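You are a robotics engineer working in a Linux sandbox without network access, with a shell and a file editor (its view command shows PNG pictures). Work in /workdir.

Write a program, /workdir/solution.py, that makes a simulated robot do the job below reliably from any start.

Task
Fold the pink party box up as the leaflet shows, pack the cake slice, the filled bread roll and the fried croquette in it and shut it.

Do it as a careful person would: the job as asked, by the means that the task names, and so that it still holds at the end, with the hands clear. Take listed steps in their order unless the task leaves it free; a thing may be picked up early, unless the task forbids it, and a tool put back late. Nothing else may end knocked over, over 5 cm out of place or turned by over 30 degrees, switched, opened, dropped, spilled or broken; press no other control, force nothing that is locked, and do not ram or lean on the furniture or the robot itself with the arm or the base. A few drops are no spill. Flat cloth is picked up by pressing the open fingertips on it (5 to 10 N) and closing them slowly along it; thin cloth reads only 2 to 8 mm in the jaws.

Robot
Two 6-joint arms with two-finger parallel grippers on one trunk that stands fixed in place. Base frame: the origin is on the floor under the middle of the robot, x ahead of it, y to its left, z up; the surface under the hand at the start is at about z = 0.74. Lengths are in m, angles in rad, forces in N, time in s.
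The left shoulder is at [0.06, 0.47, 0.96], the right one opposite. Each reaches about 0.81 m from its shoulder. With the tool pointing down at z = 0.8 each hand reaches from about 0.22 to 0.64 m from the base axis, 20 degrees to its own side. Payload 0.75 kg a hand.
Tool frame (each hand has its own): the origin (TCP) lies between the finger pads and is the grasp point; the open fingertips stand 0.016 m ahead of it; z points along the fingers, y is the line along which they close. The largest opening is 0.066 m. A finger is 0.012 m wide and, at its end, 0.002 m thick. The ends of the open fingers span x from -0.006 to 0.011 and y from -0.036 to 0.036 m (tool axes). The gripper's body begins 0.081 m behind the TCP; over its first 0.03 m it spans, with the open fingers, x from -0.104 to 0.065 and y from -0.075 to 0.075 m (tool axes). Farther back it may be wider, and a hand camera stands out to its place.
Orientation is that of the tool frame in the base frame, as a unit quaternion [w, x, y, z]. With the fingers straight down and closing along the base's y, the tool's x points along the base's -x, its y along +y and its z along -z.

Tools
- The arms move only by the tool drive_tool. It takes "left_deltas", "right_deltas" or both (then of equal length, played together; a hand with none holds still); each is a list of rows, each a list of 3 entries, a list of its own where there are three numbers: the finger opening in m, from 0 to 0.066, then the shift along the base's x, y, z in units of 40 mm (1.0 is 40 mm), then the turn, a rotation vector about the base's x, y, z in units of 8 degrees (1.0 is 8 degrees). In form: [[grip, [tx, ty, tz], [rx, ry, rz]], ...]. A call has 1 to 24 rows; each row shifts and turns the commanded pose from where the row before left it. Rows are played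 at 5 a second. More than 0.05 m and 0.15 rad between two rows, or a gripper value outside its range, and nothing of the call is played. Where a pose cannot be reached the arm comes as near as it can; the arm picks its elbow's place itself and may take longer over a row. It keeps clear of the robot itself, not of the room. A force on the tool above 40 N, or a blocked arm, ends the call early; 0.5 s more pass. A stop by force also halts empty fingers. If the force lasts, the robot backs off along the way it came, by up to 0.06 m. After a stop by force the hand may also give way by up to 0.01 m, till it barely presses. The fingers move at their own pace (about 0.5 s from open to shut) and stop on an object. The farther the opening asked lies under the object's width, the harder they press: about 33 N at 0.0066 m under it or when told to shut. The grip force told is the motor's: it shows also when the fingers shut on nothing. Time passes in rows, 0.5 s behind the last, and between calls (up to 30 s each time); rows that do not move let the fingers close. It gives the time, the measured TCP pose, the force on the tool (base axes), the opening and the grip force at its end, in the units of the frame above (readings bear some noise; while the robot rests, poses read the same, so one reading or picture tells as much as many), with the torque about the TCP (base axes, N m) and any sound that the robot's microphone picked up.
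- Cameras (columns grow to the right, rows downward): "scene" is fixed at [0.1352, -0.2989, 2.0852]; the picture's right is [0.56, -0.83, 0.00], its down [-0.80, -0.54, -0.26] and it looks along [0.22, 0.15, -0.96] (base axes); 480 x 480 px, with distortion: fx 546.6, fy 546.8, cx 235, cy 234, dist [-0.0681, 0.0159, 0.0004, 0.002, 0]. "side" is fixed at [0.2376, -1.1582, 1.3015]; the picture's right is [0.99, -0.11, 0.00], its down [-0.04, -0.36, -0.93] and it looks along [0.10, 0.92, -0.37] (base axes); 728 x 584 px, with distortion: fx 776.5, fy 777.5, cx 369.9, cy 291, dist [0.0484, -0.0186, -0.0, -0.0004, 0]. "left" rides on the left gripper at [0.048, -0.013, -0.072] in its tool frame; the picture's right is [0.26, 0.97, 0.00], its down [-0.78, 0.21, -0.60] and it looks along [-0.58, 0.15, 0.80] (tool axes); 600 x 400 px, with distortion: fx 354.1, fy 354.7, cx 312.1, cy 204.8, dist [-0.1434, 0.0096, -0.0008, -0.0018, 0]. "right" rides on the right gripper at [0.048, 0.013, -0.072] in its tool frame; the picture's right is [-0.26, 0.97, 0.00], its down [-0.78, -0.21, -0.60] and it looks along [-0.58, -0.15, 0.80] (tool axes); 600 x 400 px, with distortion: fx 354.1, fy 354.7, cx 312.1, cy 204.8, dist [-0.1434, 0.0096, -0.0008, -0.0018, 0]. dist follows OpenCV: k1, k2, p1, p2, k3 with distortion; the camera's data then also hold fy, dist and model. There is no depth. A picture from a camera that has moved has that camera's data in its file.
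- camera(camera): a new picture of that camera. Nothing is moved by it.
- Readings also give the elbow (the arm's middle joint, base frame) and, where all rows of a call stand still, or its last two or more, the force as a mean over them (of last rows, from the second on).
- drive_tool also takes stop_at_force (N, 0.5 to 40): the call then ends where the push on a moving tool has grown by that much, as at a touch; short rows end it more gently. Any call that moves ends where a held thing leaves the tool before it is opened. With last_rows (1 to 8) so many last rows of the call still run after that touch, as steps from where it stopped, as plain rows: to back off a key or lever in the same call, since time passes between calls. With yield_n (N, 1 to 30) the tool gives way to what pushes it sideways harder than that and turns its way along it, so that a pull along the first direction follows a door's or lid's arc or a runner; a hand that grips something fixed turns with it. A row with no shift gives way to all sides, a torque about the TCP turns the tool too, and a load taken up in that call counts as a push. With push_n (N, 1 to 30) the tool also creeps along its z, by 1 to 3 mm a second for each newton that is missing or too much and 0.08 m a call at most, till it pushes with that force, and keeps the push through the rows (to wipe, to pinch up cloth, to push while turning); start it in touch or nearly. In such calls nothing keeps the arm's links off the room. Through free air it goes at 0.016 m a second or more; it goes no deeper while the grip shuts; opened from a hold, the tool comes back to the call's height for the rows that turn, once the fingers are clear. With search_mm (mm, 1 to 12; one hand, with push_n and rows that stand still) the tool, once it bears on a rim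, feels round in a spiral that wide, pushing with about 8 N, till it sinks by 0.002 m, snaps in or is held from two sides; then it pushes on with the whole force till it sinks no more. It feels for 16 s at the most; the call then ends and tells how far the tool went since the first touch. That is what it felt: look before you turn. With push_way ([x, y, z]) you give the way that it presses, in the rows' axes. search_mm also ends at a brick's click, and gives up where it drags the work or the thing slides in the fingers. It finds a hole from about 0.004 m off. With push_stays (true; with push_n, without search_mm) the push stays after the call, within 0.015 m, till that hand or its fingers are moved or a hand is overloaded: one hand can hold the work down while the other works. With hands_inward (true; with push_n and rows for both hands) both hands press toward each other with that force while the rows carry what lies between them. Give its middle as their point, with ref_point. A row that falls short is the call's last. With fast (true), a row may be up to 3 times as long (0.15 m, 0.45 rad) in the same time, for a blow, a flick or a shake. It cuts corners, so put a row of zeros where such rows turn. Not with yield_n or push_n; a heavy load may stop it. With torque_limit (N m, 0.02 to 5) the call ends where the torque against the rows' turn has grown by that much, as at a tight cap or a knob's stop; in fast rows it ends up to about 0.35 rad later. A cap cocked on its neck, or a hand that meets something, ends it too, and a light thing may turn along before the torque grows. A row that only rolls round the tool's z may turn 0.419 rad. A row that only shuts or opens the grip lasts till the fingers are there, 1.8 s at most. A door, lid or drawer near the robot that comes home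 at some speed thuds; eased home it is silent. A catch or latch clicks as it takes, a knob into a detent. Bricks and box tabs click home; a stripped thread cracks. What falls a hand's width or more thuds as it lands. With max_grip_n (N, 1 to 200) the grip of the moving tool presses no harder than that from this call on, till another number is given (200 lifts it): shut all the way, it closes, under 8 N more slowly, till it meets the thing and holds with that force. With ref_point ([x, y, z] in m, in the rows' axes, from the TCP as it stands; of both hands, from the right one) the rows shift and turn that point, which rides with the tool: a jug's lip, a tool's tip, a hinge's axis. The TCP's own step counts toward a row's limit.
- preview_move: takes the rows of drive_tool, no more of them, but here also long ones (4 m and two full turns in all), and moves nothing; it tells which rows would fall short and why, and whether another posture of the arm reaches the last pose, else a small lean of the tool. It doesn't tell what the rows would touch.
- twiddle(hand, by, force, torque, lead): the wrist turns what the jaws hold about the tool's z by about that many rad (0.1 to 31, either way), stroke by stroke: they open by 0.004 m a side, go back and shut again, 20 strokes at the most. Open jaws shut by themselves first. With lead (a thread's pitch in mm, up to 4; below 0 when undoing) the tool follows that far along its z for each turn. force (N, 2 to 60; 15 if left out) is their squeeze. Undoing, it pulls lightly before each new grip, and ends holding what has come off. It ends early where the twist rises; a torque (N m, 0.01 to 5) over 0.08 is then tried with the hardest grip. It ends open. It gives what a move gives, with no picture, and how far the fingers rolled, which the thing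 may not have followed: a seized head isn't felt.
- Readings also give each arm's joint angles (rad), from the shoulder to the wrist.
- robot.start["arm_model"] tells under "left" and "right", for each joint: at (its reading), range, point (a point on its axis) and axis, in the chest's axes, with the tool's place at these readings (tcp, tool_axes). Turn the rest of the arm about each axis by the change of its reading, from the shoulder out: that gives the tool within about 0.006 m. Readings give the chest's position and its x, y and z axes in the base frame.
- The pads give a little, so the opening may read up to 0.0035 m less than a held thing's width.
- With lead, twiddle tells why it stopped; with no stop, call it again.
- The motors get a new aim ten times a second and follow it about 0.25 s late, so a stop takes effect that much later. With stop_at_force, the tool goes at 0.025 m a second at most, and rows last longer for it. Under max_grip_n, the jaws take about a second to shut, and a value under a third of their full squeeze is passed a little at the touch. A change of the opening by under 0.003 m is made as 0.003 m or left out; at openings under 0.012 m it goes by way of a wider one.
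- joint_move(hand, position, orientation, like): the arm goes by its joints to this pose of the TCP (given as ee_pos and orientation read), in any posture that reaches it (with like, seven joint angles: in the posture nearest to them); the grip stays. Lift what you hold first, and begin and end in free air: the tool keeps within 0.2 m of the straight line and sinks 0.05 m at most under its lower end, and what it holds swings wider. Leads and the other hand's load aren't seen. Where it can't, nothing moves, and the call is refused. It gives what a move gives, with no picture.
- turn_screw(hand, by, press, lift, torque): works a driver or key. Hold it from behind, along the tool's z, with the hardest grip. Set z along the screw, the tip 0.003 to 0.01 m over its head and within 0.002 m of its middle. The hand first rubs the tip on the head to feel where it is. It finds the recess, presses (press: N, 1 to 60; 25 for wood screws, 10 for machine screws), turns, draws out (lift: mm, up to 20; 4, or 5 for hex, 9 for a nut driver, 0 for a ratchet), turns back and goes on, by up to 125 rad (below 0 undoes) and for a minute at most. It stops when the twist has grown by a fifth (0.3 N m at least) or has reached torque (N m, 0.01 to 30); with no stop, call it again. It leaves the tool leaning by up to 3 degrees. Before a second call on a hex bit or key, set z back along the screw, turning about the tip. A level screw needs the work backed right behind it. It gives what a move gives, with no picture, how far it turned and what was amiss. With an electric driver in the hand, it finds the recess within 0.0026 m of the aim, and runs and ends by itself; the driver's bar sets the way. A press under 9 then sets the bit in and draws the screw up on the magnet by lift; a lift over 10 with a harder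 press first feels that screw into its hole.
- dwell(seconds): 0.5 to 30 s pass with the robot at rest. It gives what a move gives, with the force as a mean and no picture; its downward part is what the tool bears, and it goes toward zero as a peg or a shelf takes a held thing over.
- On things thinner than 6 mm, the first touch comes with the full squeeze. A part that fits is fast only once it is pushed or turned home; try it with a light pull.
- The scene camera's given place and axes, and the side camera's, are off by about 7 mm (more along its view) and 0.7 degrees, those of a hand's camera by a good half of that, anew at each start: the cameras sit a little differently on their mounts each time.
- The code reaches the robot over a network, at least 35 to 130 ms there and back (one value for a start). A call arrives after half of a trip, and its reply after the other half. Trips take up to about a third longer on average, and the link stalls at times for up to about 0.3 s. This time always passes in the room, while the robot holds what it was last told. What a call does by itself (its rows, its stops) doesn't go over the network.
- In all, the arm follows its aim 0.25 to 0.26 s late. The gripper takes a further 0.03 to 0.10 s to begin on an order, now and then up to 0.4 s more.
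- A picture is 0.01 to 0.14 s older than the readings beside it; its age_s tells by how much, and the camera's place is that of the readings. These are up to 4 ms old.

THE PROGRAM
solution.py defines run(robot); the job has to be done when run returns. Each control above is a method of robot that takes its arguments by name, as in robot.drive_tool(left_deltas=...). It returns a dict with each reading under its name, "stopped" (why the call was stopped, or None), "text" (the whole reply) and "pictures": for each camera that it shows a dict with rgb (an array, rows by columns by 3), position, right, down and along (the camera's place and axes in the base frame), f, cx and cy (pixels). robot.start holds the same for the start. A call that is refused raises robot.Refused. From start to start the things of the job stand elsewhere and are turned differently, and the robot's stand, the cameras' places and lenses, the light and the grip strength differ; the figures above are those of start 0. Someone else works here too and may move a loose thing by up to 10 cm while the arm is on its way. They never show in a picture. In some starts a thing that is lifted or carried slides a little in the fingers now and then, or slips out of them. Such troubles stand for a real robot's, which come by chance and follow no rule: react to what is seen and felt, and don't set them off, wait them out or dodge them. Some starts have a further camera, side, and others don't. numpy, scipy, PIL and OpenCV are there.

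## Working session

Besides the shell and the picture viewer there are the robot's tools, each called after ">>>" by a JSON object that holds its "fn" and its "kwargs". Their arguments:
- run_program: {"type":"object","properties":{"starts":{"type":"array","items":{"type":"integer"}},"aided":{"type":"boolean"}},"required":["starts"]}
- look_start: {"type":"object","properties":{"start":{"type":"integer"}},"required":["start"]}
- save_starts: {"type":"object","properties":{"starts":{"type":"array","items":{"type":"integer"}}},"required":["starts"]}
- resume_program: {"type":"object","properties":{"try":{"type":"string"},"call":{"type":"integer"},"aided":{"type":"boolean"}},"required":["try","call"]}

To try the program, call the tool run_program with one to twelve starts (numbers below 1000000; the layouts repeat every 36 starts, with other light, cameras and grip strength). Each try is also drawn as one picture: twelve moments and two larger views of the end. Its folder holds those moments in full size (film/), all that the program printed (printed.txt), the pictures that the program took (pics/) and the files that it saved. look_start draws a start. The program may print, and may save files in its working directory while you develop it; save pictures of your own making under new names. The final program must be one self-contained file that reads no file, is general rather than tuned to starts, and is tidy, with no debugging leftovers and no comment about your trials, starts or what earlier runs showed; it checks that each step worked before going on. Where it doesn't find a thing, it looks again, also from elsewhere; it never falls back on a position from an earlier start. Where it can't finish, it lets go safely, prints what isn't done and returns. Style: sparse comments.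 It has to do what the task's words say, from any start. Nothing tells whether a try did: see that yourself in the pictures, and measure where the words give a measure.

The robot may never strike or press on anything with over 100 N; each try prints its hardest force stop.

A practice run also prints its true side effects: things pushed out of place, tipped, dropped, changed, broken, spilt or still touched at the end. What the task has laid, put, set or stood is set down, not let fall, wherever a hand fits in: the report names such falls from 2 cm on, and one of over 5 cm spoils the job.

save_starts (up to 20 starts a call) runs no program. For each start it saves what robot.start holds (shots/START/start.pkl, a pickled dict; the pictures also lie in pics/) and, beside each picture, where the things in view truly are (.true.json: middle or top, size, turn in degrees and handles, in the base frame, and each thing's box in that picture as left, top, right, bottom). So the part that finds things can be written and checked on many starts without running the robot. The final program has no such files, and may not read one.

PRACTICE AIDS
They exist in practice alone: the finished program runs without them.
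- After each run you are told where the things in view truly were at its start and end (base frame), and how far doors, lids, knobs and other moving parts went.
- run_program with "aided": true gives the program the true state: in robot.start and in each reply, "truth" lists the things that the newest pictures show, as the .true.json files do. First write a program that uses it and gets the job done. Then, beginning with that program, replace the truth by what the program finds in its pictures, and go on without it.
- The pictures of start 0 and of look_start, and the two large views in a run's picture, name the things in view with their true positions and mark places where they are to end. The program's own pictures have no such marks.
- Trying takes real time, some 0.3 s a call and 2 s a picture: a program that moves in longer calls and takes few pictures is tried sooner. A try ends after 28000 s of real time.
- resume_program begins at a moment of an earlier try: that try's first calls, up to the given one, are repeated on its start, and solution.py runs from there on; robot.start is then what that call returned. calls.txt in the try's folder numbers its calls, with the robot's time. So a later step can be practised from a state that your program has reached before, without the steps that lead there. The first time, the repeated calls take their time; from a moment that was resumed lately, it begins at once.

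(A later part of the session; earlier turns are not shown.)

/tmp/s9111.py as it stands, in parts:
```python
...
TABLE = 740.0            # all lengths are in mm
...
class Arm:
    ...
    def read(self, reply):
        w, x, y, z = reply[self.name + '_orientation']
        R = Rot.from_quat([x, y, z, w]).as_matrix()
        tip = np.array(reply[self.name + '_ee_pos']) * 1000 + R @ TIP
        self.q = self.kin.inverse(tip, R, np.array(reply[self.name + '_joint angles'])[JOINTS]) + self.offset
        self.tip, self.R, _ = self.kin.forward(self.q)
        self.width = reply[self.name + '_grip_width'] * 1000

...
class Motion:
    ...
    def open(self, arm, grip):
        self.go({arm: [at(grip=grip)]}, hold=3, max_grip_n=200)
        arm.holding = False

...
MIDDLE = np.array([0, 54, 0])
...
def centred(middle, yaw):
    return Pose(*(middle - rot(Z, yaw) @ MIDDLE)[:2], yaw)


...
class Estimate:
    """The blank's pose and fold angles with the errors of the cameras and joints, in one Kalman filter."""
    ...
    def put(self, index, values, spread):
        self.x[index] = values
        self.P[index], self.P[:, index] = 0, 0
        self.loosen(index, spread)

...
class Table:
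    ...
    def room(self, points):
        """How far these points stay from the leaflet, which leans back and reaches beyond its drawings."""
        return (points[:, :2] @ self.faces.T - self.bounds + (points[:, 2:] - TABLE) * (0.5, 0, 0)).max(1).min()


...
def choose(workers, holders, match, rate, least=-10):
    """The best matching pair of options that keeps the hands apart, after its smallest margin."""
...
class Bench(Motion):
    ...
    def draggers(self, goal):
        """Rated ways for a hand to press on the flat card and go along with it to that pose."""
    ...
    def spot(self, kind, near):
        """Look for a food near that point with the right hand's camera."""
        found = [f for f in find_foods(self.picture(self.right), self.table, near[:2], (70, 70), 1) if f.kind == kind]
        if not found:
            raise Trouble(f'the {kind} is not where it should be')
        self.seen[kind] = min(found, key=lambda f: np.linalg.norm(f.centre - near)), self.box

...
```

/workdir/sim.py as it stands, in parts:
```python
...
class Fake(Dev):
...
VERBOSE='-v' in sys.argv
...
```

```bash
cd /workdir && cat dev/job.py
```

```text
def arc(hinge, out, deg, r, t=0):
    """The point r from the crease and t outside the middle of a panel folded by deg."""
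    return hinge + (out * cos(deg) + Z * sin(deg)) * r + (out * sin(deg) - Z * cos(deg)) * t


def on_roll(box, angles, r):
    return on_panel(box, 'inner', dict(zip(('front', 'top', 'inner'), angles)), 0, -131.5 - r)


def on_lid(box, angles, r, x=0, inside=0):
    return on_panel(box, 'lid', dict(zip(('back', 'lid'), angles)), x, 124.6 + r, inside)


def ear_way(box, s, e, R, start, peak=155, r=45, grip=40):
    """Waypoints that roll the outer fingertip round an ear's crease, low down so that the side stays upright."""
    u, v = box.x * s, box.y * e
    hinge = box(s * 84, e * 63.2, 17)
    corners = [R @ (k, np.sign(R[:, 1] @ u) * t, 0) for k in (-6, 6) for t in (0, 2)]
    way, p, angles = [], None, np.linspace(peak, start - 4, 13)
    for a, b in zip(angles, np.r_[angles[1:], start - 14]):
        n = u * cos((a + b) / 2) + v * sin((a + b) / 2)
        corner = min(corners, key=lambda c: c @ n) * [1, 1, 0]
        if p is None:
            p = hinge + (v * cos(a) - u * sin(a)) * r + n * 1.5 - corner
        way.append(at(p + pad(R, u, grip), R, grip, push=-n * (a + 30) / 130))
        p = hinge + rot(Z, (b - a) * s * e) @ (p + corner - hinge) - corner
    return [at(way[-1][0] + u * 12 - v * 8, R, grip)] + way[::-1]


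def roll_way(box, R):
    """Waypoints for the inner finger to curl the front over the ears, while the outer one comes to back the wall."""
    out, way = -box.y, []
    for front, curl in ((35, 16), (48, 28), (60, 40), (69, 50), (75, 62), (79, 76), (82, 90), (85, 104), (87, 118), (89, 132),
                        (90, 146), (90, 160), (90, 172)):
        angles, total = (front, curl / 2, curl / 2), front + curl
        if total < 112:
            p = on_roll(box, angles, 56.5) - Z * 17 + out * 9
        else:
            p = on_roll(box, angles, 43) + out * 2 * (total < 180) + Z * 6 * abs(R[2, 0])
        grip = min(OPEN, (box(0, -68) - p) @ out + np.interp(total, (185, 215), (24, 0))) if total > 170 else OPEN
        way.append(at(p - pad(R, out, grip), R, grip, push=arc(0, out, min(total, 190), 0, -np.interp(total, (60, 180, 230), (1, 4, 3)))))
    return [at(way[0][0] + out * 20, R, OPEN)] + way


def wing_way(box):
    """Waypoints that lift the lid by its near wing and so crease the back wall."""
    return [at(on_lid(box, angles, 68, -72, 26), lean(-box.y, sum(angles) * 0.38) @ down(box.y), 0)
            for angles in ((0, 0), (10, 4), (25, 8), (45, 12), (66, 12))]


def lid_way(box, path, depth=-1.5, force=1.5):
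    """Waypoints for the inner finger to push the lid over, while the other one backs the rear wall."""
    R, way = lean(box.y, 38) @ down(box.x), []
    for *angles, r in path:
        if angles[0] < 65:
            p, push = on_lid(box, angles, r) - Z * 30 - box.y * 4, -box.y * force
        else:
            inward = arc(0, box.y, sum(angles), 0, -1)
            p, push = on_lid(box, angles, r) + inward * depth, inward * force
        way.append(at(p + pad(R, -box.y), R, OPEN, push))
    return way


class Job(Bench):
    FAR_SIDE, WALLS, LID, SHUT = Pose(360, 135, 12), Pose(418, 60, 2), Pose(408, -125, 2), Pose(385, 10, 0)
    SLOTS = {'croquette': (8, 41, 24), 'bread roll': (-39, -2, 0), 'cake slice': (30, -6, 0)}      # x, y and the hand's lean
    ASIDE = -255

    def holds(self, spots):
        """Ways to press on one of these spots with shut fingers."""
        return [Option(a, [(p, lean(heading(home(a, p) + way), deg) @ down(heading(home(a, p) + bulk)), 0)], cost + deg / 10,
                       line=line, graze=6, margin=p[0] - self.table.near)
                for a in self.arms for line, p, cost in spots
                for way, deg in [(0, 10)] + [(way, deg) for way in (-60, -30, 0, 30, 60) for deg in (22, 34)]
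                for bulk in (50, 95, 140, 180, 220, 265, 310)]

    def pushers(self, hinges, out, length, last):
        """Ways to push a panel's edge with the pad of the outer finger, up to last(hinge)."""
        along, options = np.cross(Z, out), []
        for arm, (line, hinge), tilt, tip_in, bulk in product(self.arms, hinges, (-30, -20, -10, 10, 20, 30), (12, 17), (-1, 1)):
            R = rot(Z, (20, 12, 26)[self.attempt % 3] * np.sign(tilt)) @ lean(along, tilt) @ lean(out, tip_in) @ down(along * bulk)
            tips = (arc(hinge, out, 0, length + 10), OPEN), (arc(hinge, out, 90, length - 14), 59), last(hinge)
            poses = [(p + pad(R, out, grip), R, grip) for p, grip in tips]
            inset = (hinge + out * length)[0] - self.table.near
            options.append(Option(arm, poses, abs(line) / 20 + abs(tilt) / 10 + (17 - tip_in) / 3,
                                  line=line, reach=555, margin=max(inset - 14, -inset - 4)))
        return options

    def lift_edge(self, arm, hinge, out, length, top):
        """Lift a panel off the table by the friction on its edge, so that it stays ajar. Gives the felt crease."""
        edge, force = arc(hinge, out, 0, length, 1.5), (10, 13, 8)[self.attempt % 3]
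        self.go({arm: [at(edge + out * 10 + Z * 3, step=5), at(edge + out * 10, push=-Z * 2.5, step=3),
                       at(edge, push=-Z * 2.5 - out * 3, step=4), at(push=-Z * 2.5 - out * force)]})
        miss = arm.tip - edge
        felt = hinge + out * np.clip(miss @ out + 2, -8, 8) + Z * np.clip(miss[2], -4, 4)
        self.go({arm: [at(push=-Z * k - out * force) for k in (1.2, 0)] +
                      [at(arc(hinge, out, a, length, 1.5), push=-out * force) for a in (2, 6, *np.linspace(14, top, 4))]})
        self.go({arm: [at(arc(felt, out, top * 0.6, length + 6, 1.5)), at(arc(felt, out, 0, length + 8, -4), step=8)]})
        return felt

    def fold_over(self, worker, name, hinge, out, length, top, hold):
        """Lift a panel, get beneath it, and hold it folded to top so that it springs back to where it should stand."""
        arm, R = worker.arm, worker.R
        hinge = hinge + pad(R, out) + Z * 6 * abs(R[2, 0])
        if self.angles[name] < 12:
            hinge = self.lift_edge(arm, hinge, out, length, 42)

        def over(a, push):
            grip = np.interp(a, (80, 150), (OPEN, 16))
            return at(arc(hinge, out, a, length - 14, 1.5) + pad(R, out, grip - OPEN), grip=grip, push=arc(0, out, a, 0, -push))

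        way = [at(arc(hinge, out, 0, length + 6, 1.5) + Z * 2, step=4), at(arc(hinge, out, 0, length - 1, 1.5) + Z * 2, push=-out * 3, step=4)]
        way += [at(arc(hinge, out, a, length, 1.5) + R[:, 2] * 12, push=-out * 5) for a in range(18, 72, 9)]
        self.go({arm: way + [over(a, np.interp(a, (140, 170), (4, 11))) for a in np.linspace(80, top, 9)]}, hold=hold)
        self.go({arm: [over(a, 0) for a in np.linspace(top - 10, 80, 4)] +
                      [at(arc(hinge, out, 72, length - 5, 3)), at(arc(hinge, out, 76, length + 20, 3))]})

    def fold_side(self, s):
        side, ears, lines = ('side', s), [('ear', s, 1), ('ear', s, -1)], (-45, 0, 45)

        def step(box):
            out = box.x * s
            return (self.pushers([(y, box(s * 81.5, y, 1.5)) for y in lines], out, 58.2, lambda c: (arc(c, out, 165, 44), 16)),
                    self.holds([(y, box(-s * 50, y + d, 3), abs(d) / 5) for y in lines for d in (-20, 0, 20) if abs(y + d) < 50]),
                    [side], [{side: 135}, {side: 160, **dict.fromkeys(ears, -77)}])

        worker = self.engage(step, self.FAR_SIDE if s > 0 else self.WALLS)
        self.outcomes = [{side: a, **dict.fromkeys(ears, e)} for a, e in ((92, -35), (92, -15), (60, -15), (20, 0), (0, 0))]
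        self.fold_over(worker, side, self.box(s * 81.5, worker.line, 1.5), self.box.x * s, 58.2, 167, 30)

    def fold_ear(self, s, e):
        ear = 'ear', s, e

        def step(box):
            options = []
            for arm, tilt, bulk in product(self.arms, (24, 30), (-1, 1)):
                way = ear_way(box, s, e, lean(box.y * e, tilt) @ down(box.y * bulk), self.angles[ear])
                options.append(Option(arm, [way[i][:3] for i in (0, 4, 9, -1)], abs(tilt - 28) / 10, reach=580))
            return (options, self.holds([(0, box(-s * x, -e * y, 3), y / 10) for x in (0, 25, 50) for y in (-20, 0, 20, 40)]),
                    [('side', s), ear], [{ear: a} for a in (45, 90, 135)])

        worker = self.engage(step, self.WALLS)
        self.outcomes = [{('side', s): 82, ear: a} for a in (87, self.angles[ear])]
        arm, way = worker.arm, ear_way(self.box, s, e, worker.R, min(self.angles[ear], 70))
        self.go({arm: way}, hold=12)
        self.go({arm: [at(*point[:3]) for point in way[-2:-7:-1]] + [at(way[-6][0] + Z * 70)]})

    def raise_front(self):
        def step(box):
            return (self.pushers([(0, box(0, -128, 1.5))], -box.y, 60, lambda _: (on_roll(box, (82, 28, 28), 44), OPEN)),
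                    self.pinches(box), ['front', 'top', 'inner'], [dict(front=70, top=25, inner=25)])

        worker = self.engage(step, self.WALLS)
        sides = {('side', s): self.angles['side', s] - 2 for s in (1, -1)}
        self.outcomes = [dict(front=a, top=b, inner=b) | sides for a, b in ((41, 10), (15, 8), (0, 8), (0, 0))]
        arm, R, box, out = worker.arm, worker.R, self.box, -self.box.y
        hinge = self.lift_edge(arm, box(0, -128, 1.5) + pad(R, out) + Z * 6 * abs(R[2, 0]), out, 60, 52)
        shift = hinge - box(0, -128, 1.5)
        way = [at(arc(hinge, out, 0, 66, 1.5) + Z * 2, step=4), at(arc(hinge, out, 0, 58, 1.5) + Z * 2, push=-out * 2, step=4)]
        way += [at(on_roll(box, a, 56.5) + shift + R[:, 2] * 12, push=-out * 2) for a in ((3, 10, 10), (8, 15, 15), (15, 19, 19), (25, 22, 22), (37, 24, 24))]
        way += [at(on_roll(box, a, 44) + shift, push=-out * 2) for a in ((50, 25, 25), (62, 26, 26), (72, 27, 27), (82, 28, 28))]
        self.go({arm: way}, hold=2)
        self.go({arm: [at(on_roll(box, a, 44) + shift) for a in ((62, 22, 22), (45, 16, 16))] + [at(on_roll(box, (30, 10, 10), 70) + shift + Z * 20)]})

    def square_side(self, s):
        box, things = self.box, [self.things(self.box)]
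        options = ranked(o.rate(self.table, things) for o in self.pinches(box) if o.side == s)
        if not options:
            raise Trouble('a side is out of reach')
        self.note('square', box, options[0].margin, options[:1])  #DEV
        self.approach(options[:1], box)
        self.pinch(options[0], box)
        self.inspect()

    def roll_front(self):
        """Curl the front over the ears, then squeeze and rock the double wall until its tabs click into their slots."""
        def step(box):
            options = []
            for arm, tilt, bulk in product(self.arms, (-20, -10, 0, 10, 20), (-1, 1)):
                way = roll_way(box, lean(box.x, tilt) @ down(box.x * bulk))
                options.append(Option(arm, [way[i][:3] for i in (0, 8, -1)], abs(tilt) / 10, reach=570))
            return options, self.pinches(box), ['front', 'top', 'inner', ('ear', 1, -1), ('ear', -1, -1)], [dict(front=90, top=45, inner=45)]

        for s in (1, -1):
            if self.attempt or self.angles['side', s] < 87:
                self.square_side(s)
        worker = self.engage(step, self.WALLS)
        self.outcomes = [dict(front=a, top=b, inner=c) for a, b, c in ((90, 90, 90), (50, 30, 70), (47, 12, 45), (45, 12, 12))]
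        arm, R, box, clicks = worker.arm, worker.R, self.box, self.clicks
        self.go({arm: roll_way(box, R)})
        for _ in range(4):
            self.go({arm: [at(grip=32), at(box(0, -59, 14), lean(box.y, -7) @ R, step=6)]})
            self.shut(arm, 200)
            for tilt in (0, 7):
                self.go({arm: [at(R=lean(box.y, tilt) @ R)]}, hold=1)
            self.locked = arm.width < 12 and self.clicks > clicks
            self.open(arm, 30)
            self.go({arm: [at(R=R)]})
            if self.locked:
                del self.outcomes[1:]
                self.estimate.fold({name: 90 for s in (-1, 1) for name in (('side', s), ('ear', s, -1))}, 1)
                self.go({arm: [at(box(0, -63, 85)), at(box(0, -60, 80), grip=0)]}, hold=2, free=True)
                self.go({arm: [at(box(0, -60, 61), push=-Z * 20, step=5)]}, hold=2)
                self.go({arm: [at(), at(box(0, -63, 85))]})
                break

    def fold_wing(self, s):
        wing = 'wing', s

        def step(box):
            out = box.x * s
            return (self.pushers([(0, box(s * 77.2, 201, 1.5))], out, 49.8, lambda c: (arc(c, out, 165, 36), 16)),
                    self.holds([(0, box(-s * x, 201 + d, 3), abs(d) / 5 + (55 - x) / 10) for x in (25, 40, 55) for d in (-20, 0, 20)]),
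                    [wing], [{wing: 135}])

        worker = self.engage(step, self.LID)
        self.outcomes = [{wing: a} for a in (98, 60, 20, 0)]
        self.fold_over(worker, wing, self.box(s * 77.2, 201, 1.5), self.box.x * s, 49.8, 163, 25)

    def fold_flap(self):
        """Only part way: the flap's spring against the front wall is what keeps the lid shut."""
        def step(box):
            lines = (-30, 0, 30)
            return (self.pushers([(x, box(x, 247.1, 1.5)) for x in lines], box.y, 49.6, lambda c: (arc(c, box.y, 120, 36), 38)),
                    self.holds([(x, box(x + d, y, 3), abs(d) / 5) for x in lines for d in (-15, 0, 15) for y in (135, 150)]),
                    ['flap'], [{'flap': 120}])

        worker = self.engage(step, self.LID)
        self.outcomes = [{'flap': a} for a in (70, 45, 20, 0)]
        self.fold_over(worker, 'flap', self.box(worker.line, 247.1, 1.5), self.box.y, 49.6, 118, 25)

    def set_aside(self, kind):
        food, table = self.foods[kind], self.table
        others = [f for f in self.foods.values() if f is not food]
        taken = np.vstack([panel_points(self.box, self.angles, PANELS)] + [f.points for f in others])
        spots = [np.array([x, y, TABLE]) for x in range(260, 561, 20) for y in range(self.ASIDE - 25, -460, -20)
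                 if x > table.near + 50 and y > table.right + 50]
        spots = [p for p in spots if table.room(p[None]) > 70 and np.linalg.norm((taken - p)[:, :2], axis=1).min() > 62]
        if not spots:
            raise Trouble(f'no room is found for the {kind}')
        spot = min(spots, key=lambda p: np.linalg.norm(p - food.centre) + 2 * max(p[0] - 500, 0))
        places = [(Food(kind, spot, heading(a)), 1, np.eye(3), abs(sin(a)) * 4) for a in range(0, 360, 45)]
        clear = all(f.gap(np.linspace(food.centre, spot, 30)) > 48 for f in others)
        self.carry(kind, lambda food: self.transfers(food, places, 16 if clear else 42, True))

    def packed(self, kind):
        """In the box and, as far as can be had, out of the way of the lid's wings and flap; these nudge round things aside."""
        food = self.foods[kind]
        x, y, _ = ((food.points - self.box.c) @ self.box.R).T
        clear = np.abs(x).max() < 68 and y.min() > -48
        return food.inside(self.box) and (clear or kind != 'cake slice' or self.attempt > 2)

    def pack(self, kind):
        self.arrange(self.lid_step, self.SHUT)
        box, others = self.box, [f for f in self.foods.values() if f.kind != kind]
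        x, y, deg = self.SLOTS[kind]
        places = [(Food(kind, box(x + dx, y + dy), box.x * way), 5 + deg / 10, lean(-box.y, deg), np.hypot(dx, dy) / 1.5)
                  for way in (1, -1) for dx in (0, -5, 5) for dy in (0, -4, 4)]
        places = [place for place in places if all(f.gap(place[0].points) > 4 for f in others)]

        def aim(p):
            self.confirm(box, self.left)
            return box.carried(self.box, p)

        self.carry(kind, lambda food: self.transfers(food, places, 74, False), aim)

    def raise_back(self):
        def step(box):
            way = wing_way(box)
            return ([Option(self.left, [(*way[0][:2], 36), way[2][:3], way[-1][:3]])],
                    self.holds([(0, box(x, y, 3), x / 10) for x in (0, 25) for y in (-10, 10)]),
                    ['back', 'lid', 'flap', ('wing', 1), ('wing', -1)], [{'back': 70}])

        arm = self.engage(step, self.SHUT).arm
        self.outcomes = [dict(back=a, lid=b) for a, b in ((26, 0), (10, 15), (0, 0))]
        way = wing_way(self.box)
        self.go({arm: [at(way[0][0], step=8)]})
        self.shut(arm, 6)
        self.go({arm: way}, step=15, hold=20)
        self.go({arm: [way[-2]]})
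        self.open(arm, 30)
        self.go({arm: [at(arm.tip - arm.R[:, 2] * 70)]})

    def lid_step(self, box):
        way = lid_way(box, ((25, 0, 124), (62, 10, 124), (90, 90, 50)))
        holds = [(box(0, -58, 62), lean(-box.y, 58) @ down(box.x), 0), (box(0, -51, 92), lean(-box.y, 36) @ down(box.x), 0)]
        return [Option(self.left, [point[:3] for point in way], shared=2, graze=99)], [Option(self.right, holds, graze=99)], [], [{}]

    def shut_lid(self):
        worker, holder = self.arrange(self.lid_step, self.SHUT)
        arm, other, planned = worker.arm, holder.arm, self.box
        self.approach([holder], planned)
        self.press({other: planned.carried(self.box, holder.p)}, 8)
        self.confirm(planned, other)
        self.outcomes = [dict(back=a, lid=b, flap=c) for a, b, c in ((88, 92, 87), (85, 75, 75), (59, 54, 60), (50, 25, 65), (26, 5, 70))]
        box, out = self.box, self.box.y
        p, R, grip, *_ = lid_way(box, [(25, 0, 124)])[0]

        def lower(lid, ways):
            self.go({arm: lid_way(box, [(90, lid, 50 / sin(lid))], 2, 4), **ways})
            if arm.tip[2] > arm.aim()[0][2] + 12:
                raise Trouble('the lid does not go down')

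        self.travel({arm: (p + out * 25, R, grip)}, 210)
        self.go({arm: lid_way(box, ((25, 5, 124), (45, 5, 124), (62, 10, 124), (70, 10, 66), (85, 14, 66), (90, 25, 66), (90, 40, 52),
                                    (90, 54, 47), (90, 56, 58)))})
        self.go({other: [at(other.tip), at(other.tip + Z * 5 - out * 2, step=3), at(box(0, -105, 72))]})
        self.go({arm: lid_way(box, [(90, 61, 57)]), other: [at(box(0, -115, 125), holder.poses[1][1]), at(box(0, -73, 135))]})
        self.go({other: [at(box(0, y, z), push=out * 2, step=8) for y, z in ((-63, 105), (-51, 92))]})
        for y, z, lid in ((-52, 82, 66), (-54, 71, 76)):
            lower(lid, {other: [at(box(0, y, z), push=out * 2, step=8)]})
        self.go({other: [at(box(0, -100, 92))]})
        for lid in (83, 90):
            lower(lid, {})
        self.go({other: [at(box(0, -40, 92)), at(box(0, -40, 62), push=-Z * 4, step=6)]}, hold=10)
        self.go({arm: [at(arm.tip + Z * 60 + out * 10, step=10)], other: [at(other.tip), at(other.tip + Z * 60, step=10)]})

    def steps(self):
        """What is to be done: its name, how, and whether it is done."""
        def folded(name, least):
            return lambda: self.angles[name] > least

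        steps = [('find the things', self.survey, lambda: bool(self.foods))]
        steps += [('clear the table', lambda: self.set_aside(min(self.in_the_way(), key=lambda f: f.centre[1]).kind), lambda: not self.in_the_way())]
        steps += [('fold up a side', partial(self.fold_side, s), folded(('side', s), 75)) for s in (1, -1)]
        steps += [('fold in an ear', partial(self.fold_ear, s, e), folded(('ear', s, e), 76 - 6 * e)) for e in (1, -1) for s in (1, -1)]
        steps += [('raise the front', self.raise_front, folded('front', 25)),
                  ('lock the front wall', self.roll_front, lambda: self.locked and self.angles['front'] > 80)]
        steps += [('fold a wing of the lid', partial(self.fold_wing, s), folded(('wing', s), 80)) for s in (1, -1)]
        steps += [('fold the flap of the lid', self.fold_flap, folded('flap', 55))]
        steps += [('raise the back wall', self.raise_back, lambda: self.angles['back'] + self.angles['lid'] > 18)]
        steps += [('pack the ' + kind, partial(self.pack, kind), partial(self.packed, kind)) for kind in self.SLOTS]
        return steps + [('shut the lid', self.shut_lid, lambda: self.angles['back'] + self.angles['lid'] > 170)]

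    def in_the_way(self):
        return [f for f in self.foods.values() if f.centre[1] > self.ASIDE]

    def see_through(self, action, done):
        troubles = 0
        for self.attempt in range(8):
            if done() or troubles > 4:
                break
            try:
                action()
                if self.outcomes != [{}]:
                    self.inspect()
            except Trouble as trouble:
                print('trying again:', trouble)
                troubles += 1
                self.recover()
        return done()

    def recover(self):
        try:
            self.let_go()
            if self.foods:
                self.inspect()
            if self.foods and self.angles['back'] < 40:
                self.find_foods()
        except Trouble as trouble:
            print('while looking again:', trouble)


def run(robot):
    job = Job(robot, robot.start)
    steps = job.steps()
    while steps and job.see_through(*steps[0][1:]):
        steps.pop(0)
    if steps:
        print('not done:', ', '.join(name for name, _, _ in steps))
```

```bash
cd /workdir && cat sim.py && cat build.py && cat dev/dbg.py && cat ed.py
```

```text
# offline planning check: perfect arms, true box pose, no physics
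import sys,pickle,json,glob,os,time
os.system('python3 build.py out=/tmp/s%d.py'%os.getpid()); exec(open('/tmp/s%d.py'%os.getpid()).read())
def clear(k,sc,mask):
    if k in (13,34):
        d=json.load(open(f'runs/065_start{k}/pics/002_scene.json')); d['rgb']=cv2.imread(f'runs/065_start{k}/pics/002_scene.png')[...,::-1]; p=Picture(d); p.p,p.R=sc.p,sc.R; p.balance(p.table_colour()); return p,mask
    return sc,mask
class Fake(Dev):
    def __init__(s,k):
        st=pickle.load(open(f'shots/{k}/start.pkl','rb')); Job.__init__(s,Spy(type('R',(),{'Refused':KeyError})),st); s.T={}; s.rows=0; s.drags=0
        for f in glob.glob(f'shots/{k}/pics/*.true.json'):
            for t in json.load(open(f))['things']: s.T[t['name']]=t
        E=s.estimate; sc=E.place(Picture(st['pictures']['scene'])); sc.balance(sc.table_colour()); b=s.T['pink party box']; tb=np.r_[np.array(b['centre'][:2])*1000,b['yaw']]
        E.put(E.BOX,E.search(sc,tb[2]+np.arange(-4,5,2))[1:],(12,12,3)); E.fit(sc); mask=E.silhouette(sc,E.x)[0]; sc.p[:2]+=tb[:2]-E.x[:2]; s.table=Table(*clear(k,sc,mask)); E.put(E.BOX,tb,1)
        for kind in Food.SIZES:
            t=[v for n,v in s.T.items() if kind in n][0]; s.seen[kind]=Food(kind,np.array(t['centre'])*1000,heading(t['yaw'])),s.box
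        for a in s.arms:
            def row(p,R,g,f,a=a,old=a.row):
                r=old(p,R,g,f); a.trace.append((p,R,g,a.aim_q.copy())); return r
            a.row=row
    def drive(s,rows,**k):
        for a in s.arms: a.q=a.aim_q.copy(); a.tip,a.R=a.aim(); a.width=a.grip or s.holding or 3
        s.clicks+=1; s.rows+=len(list(rows.values())[0])+3
    holding=0
    def go(s,ways,**k):
        for a in s.arms: a.trace=[]
        Job.go(s,ways,**k); name=sys._getframe(1).f_code.co_name; o={}
        if name=='travel': name='travel<'+sys._getframe(3).f_code.co_name
        n=max(len(a.trace) for a in s.arms); things=s.things(s.box)
        for i in range(n):
            H=[Hand(*(a.trace[i][:3] if a.trace else (*a.aim(),a.grip))) for a in s.arms]
            m={'hands':min(H[0].gap(H[1].points),H[1].gap(H[0].points))-10}
            for a,h in zip(s.arms,H):
                if a.trace:
                    q=a.trace[i][3]; c=a.name[0]
                    m.update({c+'leaf':s.table.room(h.points),c+'plat':np.maximum(h.points[:,0]-184,h.points[:,2]-833).min()-10,c+'reach':600-a.kin.reach(h.p,h.R),c+'lim':np.min([q-a.kin.range[:,0],a.kin.range[:,1]-q])/D-2.5,c+'wrist':q[4]/D-4,c+'tab':h.body[:,2].min()-TABLE-3})
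                    if name.startswith('travel') and i>4: m[c+'things']=h.gap(things)
            for kk,v in m.items():
                if v<o.get(kk,0): o[kk]=round(v,1)
        if o: print('   !',name,*[f'{a}={b}' for a,b in o.items()])
    def picture(s,arm=None): return None
    def explain(s,p,shift): s.estimate.fold(s.outcomes[0]); s.outcomes=[{}]; return 100,0
    def carry(s,kind,options,*a):
        global find_foods
        seq=[s.foods[kind]]; o=options(seq[0])[:1]
        if o: seq.append(o[0].place); s.holding=o[0].width
        find_foods=lambda *a:[seq.pop(0)]
        try: Job.carry(s,kind,options,*a)
        finally: s.holding=0
    def find_foods(s): pass
    Estimate.measure=lambda *a:None
    def note(s,what,pose,margin,hands):
        s.drags+=what=='drag'
        if VERBOSE or margin<(0 if what=='carry' else 8): Dev.note(s,what,pose,margin,hands) if what!='carry' else print('carry',pose.kind,round(margin),hands[0].why,round(hands[0].cost),((pose.centre-s.box.c)@s.box.R)[:2].round(),*[f'z={R[:2,2].round(1)} b={-R[:2,0].round(1)}' for _,R,_ in hands[0].poses[::2]])
VERBOSE='-v' in sys.argv
for k in [int(a) for a in sys.argv[1:] if a.isdigit()]:
    j=Fake(k); t0=time.time(); print(f'--- {k} near {j.table.near:.0f} right {j.table.right:.0f}'); j.inspect()
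    for i,(name,act,done) in enumerate(j.steps()):
        if 2<i<13 and '-p' in sys.argv:
            j.estimate.fold({n:90 for n in CREASES if n not in('back','lid','flap')}|{'flap':70}); j.locked=True; j.estimate.put(Estimate.BOX,(408,-125,2),1); continue
        if VERBOSE: print('==',name,round(time.time()-t0))
        if not j.see_through(act,done): print('NOT DONE',name); break
    print(f'--- {k}: drags {j.drags} robot {j.rows/5:.0f}s cpu {time.time()-t0:.0f}s',flush=True)
import sys,glob,pickle,base64,zlib,re
# build.py final | build.py [from=RUN_startN:STEP] [last=N] [film=a,b] [extra=file]
A=dict(a.split('=') for a in sys.argv[1:] if '=' in a)
parts=[open(f'dev/{n}.py').read() for n in ('core','model','see','plan','base','job')]
src='\n\n'.join(parts)
if 'final' in sys.argv:
    src=''.join(l for l in src.splitlines(True) if '#DEV' not in l)
else:
    st=None
    if 'from' in A:
        r,k=A['from'].split(':'); s=pickle.load(open(f'runs/{r}/state.pkl','rb'))[int(k)]; st=base64.b64encode(zlib.compress(pickle.dumps(s))).decode(); print('resume',r,'call',s[2])
    src+=f"\nSTATE={st!r}\nLAST={A.get('last',99)}\nFILM={A.get('film','').split(',')}\n"+open('dev/dbg.py').read()+(open(f"dev/{A['extra']}.py").read() if 'extra' in A else '')
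compile(src,'solution.py','exec'); open(A.get('out','solution.py'),'w').write(src)
import pickle, base64, sys, zlib, time, traceback
np.set_printoptions(precision=1,suppress=True,linewidth=200)
NAMES={'front':'front wall','top':'wall top','inner':'inner wall','back':'back wall','lid':'lid','flap':'lid flap'}
for s_,n_ in((-1,'left'),(1,'right')):
    NAMES.update({('side',s_):n_+' side',('wing',s_):n_+' lid wing',('ear',s_,1):n_+' back ear',('ear',s_,-1):n_+' front ear'})
SHORT={k:''.join(w[0] for w in v.split()) if v!='lid' else 'lid' for k,v in NAMES.items()}
class Spy:
    def __init__(s,robot): s.robot=robot; s.n=0; s.T={}; s.cur={}; s.Refused=robot.Refused; s.last=None; s.side=False
    def note(s,r):
        s.n+=1; s.cur={t['name'].replace('pink party box ','').replace('pink party ',''):t for t in r.get('truth',[])}; s.T.update(s.cur); s.last=r; return r
    def camera(s,**k): return s.note(s.robot.camera(**k))
    def drive_tool(s,**k):
        try: r=s.note(s.robot.drive_tool(**k))
        except s.Refused: s.n+=1; raise
        extra=[l for l in r['text'].split('\n') if l and not l.startswith(('time','left_','right_','chest','left joints','right joints'))]
        extra=[l for l in extra if not l.startswith('stops so far')]
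        if extra: print(f'#{s.n} !!',*extra)
        return r
class Dev(Job):
    shown={}; saved=[]
    def truth(s):
        T=s.robot.cur; o=''
        for k,n in NAMES.items():
            if n in T and abs(s.shown.get(n,0)-T[n]['now'])>=2: s.shown[n]=T[n]['now']; o+=f" {SHORT[k]}={T[n]['now']:.0f}"
        if 'box' in T:
            b=T['box']; t=f" box={b['centre'][0]*1000:.0f},{b['centre'][1]*1000:.0f},{b['yaw']:.0f}"+(f" t{b['tilt']}" if b['tilt'] else '')
            if t!=s.shown.get('box'): o+=t; s.shown['box']=t
        return o
    def go(s,ways,**k):
        f=sys._getframe(1); name=f.f_code.co_name
        goal={a:next((w[0] for w in way[::-1] if w[0] is not None),a.aim()[0]) for a,way in ways.items()}
        super().go(ways,**k)
        if name!='travel':
            print(f"  #{s.robot.n} {name}",*[f"{a.name[0]}:e={np.round(a.tip-goal[a]).astype(int)} F={np.round(s.robot.last[a.name+'_wrist_force']).astype(int)} g={a.width:.0f}" for a in ways],'|'+s.truth())
            if name in FILM and s.robot.side: s.robot.camera(camera='side')
    moves=[]
    def drive(s,rows,**k):
        super().drive(rows,**k); f=sys._getframe(1); L=f.f_locals
        if L['part'][-1]==len(L['rows'][L['a']])-1:
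            for a in rows: s.moves.append(dict(n=s.robot.n,arm=a.name,by=sys._getframe(3).f_code.co_name,free=L['free'],hold=L['hold'],aim=a.aim_q.copy(),q=a.q.copy(),slack=a.slack.copy(),F=a.friction.copy(),push=a.push.copy(),bias=a.bias.copy(),last=np.array([r[1] for r in rows[a][-3:]])*40,J=a.kin.forward(a.q)[2]))
    def picture(s,arm=None):
        p=super().picture(arm); p.n=s.robot.n; return p
    def explain(s,pictures,shift):
        before=copy.deepcopy((s.estimate,s.outcomes)); r=super().explain(pictures,shift); T=s.robot.T; b=s.box
        s.saved.append(dict(before=before,shift=shift,pics=[(p.n,p.name,getattr(p,'q',None)) for p in pictures],T=copy.deepcopy(T),white=s.white,by=sys._getframe(1).f_code.co_name))
        o=f"#{s.robot.n} {sys._getframe(1).f_code.co_name} "+' '.join(f'{a}/{d}' for _,a,d,_ in s.fits)+f" at {b.c[0]:.0f},{b.c[1]:.0f},{b.yaw:.0f}"
        if 'box' in T: o+=f" err {np.r_[b.c[:2]-np.array(T['box']['centre'][:2])*1000,wrap(b.yaw-T['box']['yaw'])]}"
        for k,v in s.angles.items():
            t=T.get(NAMES[k],{}).get('now')
            if k not in LEAVES and (any(k in x for x in before[1]) or t is not None and abs(t-v)>8): o+=f" {SHORT[k]}~{v:.0f}"+(f"({t:.0f})" if t is not None else '')
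        print(o,'|'+s.truth()); return r
    def inspect(s,*a):
        Estimate.scores.clear(); super().inspect(*a); T=s.robot.T
        if Estimate.scores: print('  leaves',*[f"{SHORT[k]}={v[0]}({T.get(NAMES[k],{}).get('now',999):.0f})"+(f'?{v[1]}/{v[2]}' if v[1]<0.7 or v[1]-v[2]<0.2 else '') for k,v in Estimate.scores.items()])
    def calibrate(s):
        super().calibrate(); E=s.estimate
        print('cal',*[f'{n} mount {E.x[E.CAMERA[n]][:3]}+-{np.sqrt(E.P.diagonal()[E.CAMERA[n]][:3])} dq {E.x[E.OFFSET[n]]/D}' for n in E.OFFSET])
    def food(s,f):
        t=[v for n,v in s.robot.T.items() if f.kind in n]
        return f"{f.kind[:4]} {f.centre[:2].round()}"+(f" err {f.centre[:2]-np.array(t[0]['centre'][:2])*1000} {(np.arctan2(f.axis[1],f.axis[0])/D-t[0]['yaw']+90)%180-90:.0f} t{t[0]['tilt']}" if t else '')
    def find_foods(s):
        super().find_foods(); print('table',s.table.near,s.table.right,'foods',*map(s.food,s.foods.values()))
    def carry(s,kind,*a):
        super().carry(kind,*a); print('carried',s.food(s.foods[kind]),'in box axes',((s.foods[kind].centre-s.box.c)@s.box.R)[:2])
    def note(s,what,pose,margin,hands):
        if what=='carry': print('grasp',s.food(s.foods[pose.kind]))
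        print(what,np.round(np.r_[pose.c[:2],pose.yaw]) if isinstance(pose,Pose) else pose and pose.centre[:2].round(),f'm={margin:.0f}',
              *[f"{o.arm.name[0]}:{o.margin:.0f}({o.why}) c={o.cost:.0f} z={o.R[:2,2].round(1)} b={-o.R[:2,0].round(1)} {getattr(o,'spot',o.line)}" for o in hands if o])
def run(robot):
    spy=Spy(robot); first=0; real=sys.stdout; sys.stdout=open('log.txt','w')
    if STATE:
        d,first,spy.n,spy.T,spy.side=pickle.loads(zlib.decompress(base64.b64decode(STATE))); job=Dev.__new__(Dev); thaw(job,d); job.robot=spy
    else:
        job=Dev(spy,robot.start); spy.side='side' in robot.start['pictures']
    steps=job.steps(); states={}
    try:
        for i in range(first,min(len(steps),LAST)):
            states[i]=(freeze(job),i,spy.n,copy.deepcopy(spy.T),spy.side); print(f'=== step {i} {steps[i][0]} from call {spy.n} cpu {time.process_time():.0f}')
            if not job.see_through(*steps[i][1:]): print('NOT DONE',steps[i][0]); break
        else:
            states[i+1]=(freeze(job),i+1,spy.n,copy.deepcopy(spy.T),spy.side); print('DONE at call',spy.n)
    except SystemExit: pass
    except Exception: traceback.print_exc(file=sys.stdout); print('CRASH')
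    pickle.dump(states,open('state.pkl','wb')); pickle.dump(job.moves,open('moves.pkl','wb')); sys.stdout.close(); sys.stdout=real; step=''; L=open('log.txt').read().split('\n'); out=[]
    for l in L:
        if l.startswith('==='): step=l.split()[2]
        elif l.startswith(('trying','while','NOT','DONE')): out.append(step+' '+l[:70])
        elif l=='CRASH': out+=L[L.index(l)-4:L.index(l)]
    print('\n'.join(out[:4]+out[4:][-4:]),'cpu',round(time.process_time()))
    for r in job.saved: r['before']=(r['before'][0].x,r['before'][0].P,r['before'][1])
    pickle.dump((job.saved,{k:robot.start[k] for k in robot.start if k not in('pictures',)}),open('looks.pkl','wb'))
def freeze(j):
    def d(o): return {k:v for k,v in o.__dict__.items() if k not in('kin','debug')}
    return copy.deepcopy(dict(job={k:v for k,v in j.__dict__.items() if k in('clicks','white','outcomes','locked')},arms=[(d(a),d(a.kin)) for a in j.arms],est=d(j.estimate),table=j.table and d(j.table),foods={k:d(f) for k,f in j.foods.items()}))
def thaw(j,s):
    def mk(c,d): o=c.__new__(c); o.__dict__.update(d); return o
    j.__dict__.update(s['job']); j.arms=j.left,j.right=[mk(Arm,dict({'holding':False},**a,kin=mk(Kinematics,k))) for a,k in s['arms']]
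    j.estimate=mk(Estimate,s['est']); j.table=s['table'] and mk(Table,s['table']); j.attempt=0; j.locked=getattr(j,'locked',False)
    if hasattr(j.table,'leaflet'): f=j.table.leaflet[j.table.leaflet[:,0].argmin()]; j.table.faces=np.array([f[:2]]*3); j.table.bounds=np.full(3,24-f[2])
    j.seen={k:(mk(Food,f),j.box) for k,f in s['foods'].items()}
def sub(f,*pairs):
    f=f if '.' in f else f'dev/{f}.py'; s=open(f).read()
    for a,b in zip(pairs[::2],pairs[1::2]):
        assert s.count(a)==1,(f,a,s.count(a)); s=s.replace(a,b)
    open(f,'w').write(s)
```

```bash
cd /workdir && export OMP_NUM_THREADS=1 && cat > hub.py <<'EOF'
import sys
sys.argv=[sys.argv[0]]+['x']
src=open('sim.py').read().split("VERBOSE='-v'")[0]; exec(src); VERBOSE=False
for k in range(36):
    j=Fake(k); b=j.box; t=j.table
    m=b(*MIDDLE)
    print(k,'box',b.c[:2].round(),round(b.yaw),'mid',m[:2].round(),'near',t.near,'room(330,100)',round(t.room(np.array([[330,100,740.]]))),'room(330,0)',round(t.room(np.array([[330,0,740.]]))),'room(330,160)',round(t.room(np.array([[330,160,740.]]))),'face',t.faces[0].round(2),t.bounds.round())
EOF
python3 hub.py
```

```text
0 box [442.  23.] 6 mid [436.  77.] near 234.0 room(330,100) 363 room(330,0) 374 room(330,160) 357 face [-1.  -0.1] [-702.  233.  280.]
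1 box [387. 149.] -9 mid [395. 202.] near 186.0 room(330,100) 312 room(330,0) 320 room(330,160) 308 face [-1.  -0.1] [-649.  110.  433.]
2 box [382. 255.] 25 mid [359. 304.] near 190.0 room(330,100) 341 room(330,0) 353 room(330,160) 334 face [-1.  -0.1] [-681.  271.  238.]
3 box [360. 214.] 160 mid [342. 163.] near 182.0 room(330,100) 234 room(330,0) 224 room(330,160) 240 face [-1.   0.1] [-552.    3.  509.]
4 box [396. 163.] -23 mid [417. 213.] near 186.0 room(330,100) 293 room(330,0) 296 room(330,160) 291 face [-1. -0.] [-626.   52.  453.]
5 box [333. 250.] 1 mid [332. 304.] near 186.0 room(330,100) 145 room(330,0) 223 room(330,160) 160 face [-1.   0.2] [-440. -305.  828.]
6 box [425. 331.] -1 mid [426. 385.] near 234.0 room(330,100) 340 room(330,0) 343 room(330,160) 338 face [-1. -0.] [-673.  -48.  552.]
7 box [395.  75.] -41 mid [430. 116.] near 234.0 room(330,100) 348 room(330,0) 330 room(330,160) 359 face [-1.   0.2] [-654.  -80.  586.]
8 box [377. 191.] -33 mid [406. 236.] near 234.0 room(330,100) 383 room(330,0) 385 room(330,160) 382 face [-1. -0.] [-715.  254.  244.]
9 box [465. 232.] 18 mid [448. 283.] near 238.0 room(330,100) 290 room(330,0) 274 room(330,160) 300 face [-1.   0.2] [-600. -232.  778.]
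10 box [509. 270.] -27 mid [534. 318.] near 238.0 room(330,100) 365 room(330,0) 336 room(330,160) 382 face [-1.   0.3] [-653.  -33.  556.]
11 box [364.  63.] 30 mid [337. 110.] near 190.0 room(330,100) 282 room(330,0) 261 room(330,160) 295 face [-1.   0.2] [-584.    2.  534.]
12 box [329. 137.] -19 mid [347. 188.] near 182.0 room(330,100) 335 room(330,0) 311 room(330,160) 350 face [-1.   0.2] [-631.  -78.  564.]
13 box [298.   2.] -8 mid [306.  55.] near 186.0 room(330,100) 240 room(330,0) 240 room(330,160) 240 face [-1.  0.] [-570.  113.  426.]
14 box [466.   1.] -12 mid [477.  54.] near 238.0 room(330,100) 382 room(330,0) 372 room(330,160) 389 face [-1.   0.1] [-700.  127.  363.]
15 box [326.  35.] 21 mid [307.  85.] near 186.0 room(330,100) 232 room(330,0) 229 room(330,160) 234 face [-1.  0.] [-559.   34.  496.]
16 box [331. 101.] -21 mid [350. 151.] near 186.0 room(330,100) 281 room(330,0) 253 room(330,160) 297 face [-1.   0.3] [-571. -183.  681.]
17 box [440.  62.] -28 mid [465. 110.] near 238.0 room(330,100) 380 room(330,0) 353 room(330,160) 396 face [-1.   0.3] [-672.   12.  502.]
18 box [422.  68.] -13 mid [434. 121.] near 182.0 room(330,100) 285 room(330,0) 260 room(330,160) 299 face [-1.   0.2] [-580.  -91.  615.]
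19 box [448. 253.] -1 mid [449. 307.] near 186.0 room(330,100) 329 room(330,0) 340 room(330,160) 323 face [-1.  -0.1] [-668.  122.  418.]
20 box [416. 217.] -21 mid [435. 267.] near 234.0 room(330,100) 370 room(330,0) 375 room(330,160) 367 face [-1.  -0.1] [-704.  -15.  539.]
21 box [472. 189.] -17 mid [488. 241.] near 238.0 room(330,100) 276 room(330,0) 244 room(330,160) 295 face [-0.9  0.3] [-557.  -42.  571.]
22 box [405. 223.] -14 mid [418. 275.] near 238.0 room(330,100) 305 room(330,0) 299 room(330,160) 308 face [-1.   0.1] [-628.   41.  501.]
23 box [364.  12.] -17 mid [380.  64.] near 186.0 room(330,100) 325 room(330,0) 316 room(330,160) 331 face [-1.   0.1] [-645.   63.  444.]
24 box [474.  79.] -16 mid [489. 131.] near 238.0 room(330,100) 354 room(330,0) 346 room(330,160) 359 face [-1.   0.1] [-674.  313.  256.]
25 box [433. 354.] 8 mid [425. 407.] near 290.0 room(330,100) 349 room(330,0) 346 room(330,160) 351 face [-1.  0.] [-676.  147.  395.]
26 box [308. 177.] 16 mid [293. 229.] near 186.0 room(330,100) 328 room(330,0) 338 room(330,160) 322 face [-1.  -0.1] [-667.   63.  495.]
27 box [480. 304.] -168 mid [491. 251.] near 282.0 room(330,100) 388 room(330,0) 388 room(330,160) 388 face [-1.  0.] [-718.  193.  302.]
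28 box [444. 129.] 26 mid [420. 178.] near 238.0 room(330,100) 376 room(330,0) 383 room(330,160) 371 face [-1.  -0.1] [-712.   61.  452.]
29 box [484. 316.] 176 mid [480. 262.] near 286.0 room(330,100) 457 room(330,0) 448 room(330,160) 462 face [-1.   0.1] [-777.   -0.  470.]
30 box [445.  61.] 13 mid [433. 114.] near 238.0 room(330,100) 380 room(330,0) 397 room(330,160) 369 face [-1.  -0.2] [-722.  423.  101.]
31 box [432.  37.] 21 mid [413.  87.] near 238.0 room(330,100) 321 room(330,0) 323 room(330,160) 319 face [-1. -0.] [-653.  328.  204.]
32 box [493. 139.] -1 mid [494. 193.] near 238.0 room(330,100) 343 room(330,0) 319 room(330,160) 357 face [-1.   0.2] [-640.  141.  404.]
33 box [505. 196.] -19 mid [523. 247.] near 238.0 room(330,100) 374 room(330,0) 359 room(330,160) 383 face [-1.   0.1] [-685.  -60.  579.]
34 box [304. 119.] -9 mid [312. 172.] near 190.0 room(330,100) 186 room(330,0) 175 room(330,160) 192 face [-1.   0.1] [-503.   81.  425.]
35 box [440.  63.] 15 mid [426. 115.] near 182.0 room(330,100) 239 room(330,0) 262 room(330,160) 224 face [-1.  -0.2] [-583.  471.   60.]
```

```bash
cd /workdir && export OMP_NUM_THREADS=1 && cat > hub.py <<'EOF'
import sys
sys.argv=[sys.argv[0]]+['x']
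src=open('sim.py').read().split("VERBOSE='-v'")[0]; exec(src); VERBOSE=False
j=Fake(3); j.seen={}
def apart(a, b):
    return (a.arm is j.left and np.linalg.norm(a.spot - b.spot) >= 135 and min((p[0] - q[0])[1] for p, q in zip(a.poses, b.poses)) > 90)
for hub in ((330,100),(310,120),(310,140),(310,160),(310,180),(330,160),(400,80)):
    o=''
    for y0,y1 in ((160,115),(115,70),(70,25),(160,138),(138,115),(160,205),(205,250),(250,295),(295,340)):
        h=np.r_[hub,TABLE]; b=centred(h,y0); j.estimate.put(Estimate.BOX,np.r_[b.c[:2],y0],1)
        op=j.draggers(centred(h,y1)); m,l,r=choose(op,op,apart,lambda o:o)
        o+=f' {y0}>{y1}:{m:.0f}'+(f'({l.why[:4]}{l.margin:.0f},{r.why[:4]}{r.margin:.0f})' if l else '')
    print(hub,round(j.table.room(h[None])),round(np.hypot(*hub)-86),o,flush=True)
EOF
python3 hub.py
```

```text
(330, 100) 234 259  160>115:3(j73,plat11) 115>70:4(j74,j721) 70>25:-4(j711,reac-4) 160>138:1(j71,plat24) 138>115:9(j79,plat16) 160>205:5(j79,plat5) 205>250:-inf 250>295:-inf 295>340:9(j79,j721)
(310, 120) 256 246  160>115:-3(j81,plat-3) 115>70:-inf 70>25:-7(j78,reac-7) 160>138:-3(j8-3,j713) 138>115:5(j75,j710) 160>205:-inf 205>250:-inf 250>295:-inf 295>340:6(j76,plat17)
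(310, 140) 258 254  160>115:-3(j80,plat-3) 115>70:-inf 70>25:6(j76,j78) 160>138:-3(j8-3,plat6) 138>115:4(j74,j711) 160>205:-inf 205>250:-inf 250>295:-inf 295>340:5(j75,plat17)
(310, 160) 260 263  160>115:-inf 115>70:-inf 70>25:-1(j75,reac-1) 160>138:-4(j8-4,plat6) 138>115:3(j74,j73) 160>205:-inf 205>250:-inf 250>295:-inf 295>340:-inf
(310, 180) 262 272  160>115:-inf 115>70:-inf 70>25:-inf 160>138:-5(j8-5,reac1) 138>115:-7(j73,reac-7) 160>205:-10(j72,plat-10) 205>250:-inf 250>295:-inf 295>340:-inf
(330, 160) 240 281  160>115:-0(j81,reac-0) 115>70:-inf 70>25:-inf 160>138:-3(j8-3,plat14) 138>115:6(j76,plat6) 160>205:5(j75,plat6) 205>250:-inf 250>295:-inf 295>340:5(j75,j714)
(400, 80) 162 322  160>115:8(j78,j721) 115>70:10(j710,j710) 70>25:15(j715,j722) 160>138:14(j714,j719) 138>115:16(j717,plat16) 160>205:17(j717,j723) 205>250:9(j79,j718) 250>295:-inf 295>340:17(j717,j718)
```

```bash
cd /workdir && export OMP_NUM_THREADS=1 && cat > hub.py <<'EOF'
import sys
sys.argv=[sys.argv[0]]+['x']
src=open('sim.py').read().split("VERBOSE='-v'")[0]; exec(src); VERBOSE=False
j=Fake(3); j.seen={}
print(j.left.kin.range/D, j.left.kin.upper,j.left.kin.fore,j.left.kin.hand,j.left.kin.shoulder)
h=np.r_[310,140,TABLE]; y0,y1=115,70
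b=centred(h,y0); j.estimate.put(Estimate.BOX,np.r_[b.c[:2],y0],1)
op=j.draggers(centred(h,y1))
from collections import defaultdict
d=defaultdict(list)
for o in op: d[o.arm.name,tuple(o.spot[:2]),tuple(o.poses[0][0][:2].round()),tuple(o.poses[1][0][:2].round())].append(f'{o.margin:.0f}{o.why}')
for k,v in d.items(): print(k[0],np.array(k[1:]).ravel(),*v)
EOF
python3 hub.py
```

```text
[[-175.  175.]
 [-104.   70.]
 [   2.  178.]
 [-175.  175.]
 [-105.  126.]
 [-175.  175.]] 305.84731484843866 299.92207321235963 [  2.8   0.  216.1] [ 60.  469.9 960. ]
left [  0.  15. 345. 156. 347. 127.] 7j7 7j11 8j7 -infj5 -infj5 -infj7
left [  0. -30. 386. 175. 389. 111.] 8j7 8j11 9j7 -infj7 -infj5 -infj7
left [  0.  90. 277. 125. 276. 152.] -infplatform -infplatform -infj3 -infplatform -infplatform -infplatform
left [  0. 165. 209.  93. 206. 178.] -infplatform -infplatform -infplatform -infplatform -infplatform -infplatform
left [  0. 230. 150.  66. 145. 200.] -infgiven -infgiven -infgiven -infgiven -infgiven -infgiven
left [   0. -100.  450.  205.  455.   87.] 12j7 11j7 12j7 -infj11 -infj5 -infj7
left [   0. -165.  508.  233.  516.   65.] 16j7 15j7 16j7 -infj11 -infj7 -infj7
left [105.   0. 315. 258. 397. 220.] -infj11 -infj3 -infj3 -infj3 -infj3 -infj3
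left [-105.    0.  403.   68.  325.   23.] 18j7 18j7 18j7 -infj11 -infj5 -infj7
right [  0.  15. 345. 156. 347. 127.] -infreach -infreach -infreach 6j7 6j7 6j11
right [  0. -30. 386. 175. 389. 111.] -infreach -infreach -infreach -infreach -infreach -infreach
right [  0.  90. 277. 125. 276. 152.] -8platform -4platform -infplatform -infplatform -infplatform -infplatform
right [  0. 165. 209.  93. 206. 178.] -infplatform -infplatform -infplatform -infplatform -infplatform -infplatform
right [  0. 230. 150.  66. 145. 200.] -infgiven -infgiven -infgiven -infgiven -infgiven -infgiven
right [   0. -100.  450.  205.  455.   87.] -infreach -infreach -infreach -infreach -infreach -infreach
right [   0. -165.  508.  233.  516.   65.] -infreach -infreach -infreach -infreach -infreach -infreach
right [105.   0. 315. 258. 397. 220.] -infreach -infreach -infreach -infreach -infreach -infreach
right [-105.    0.  403.   68.  325.   23.] 13j7 13j7 14j7 -infj7 -infj7 -infj7
```

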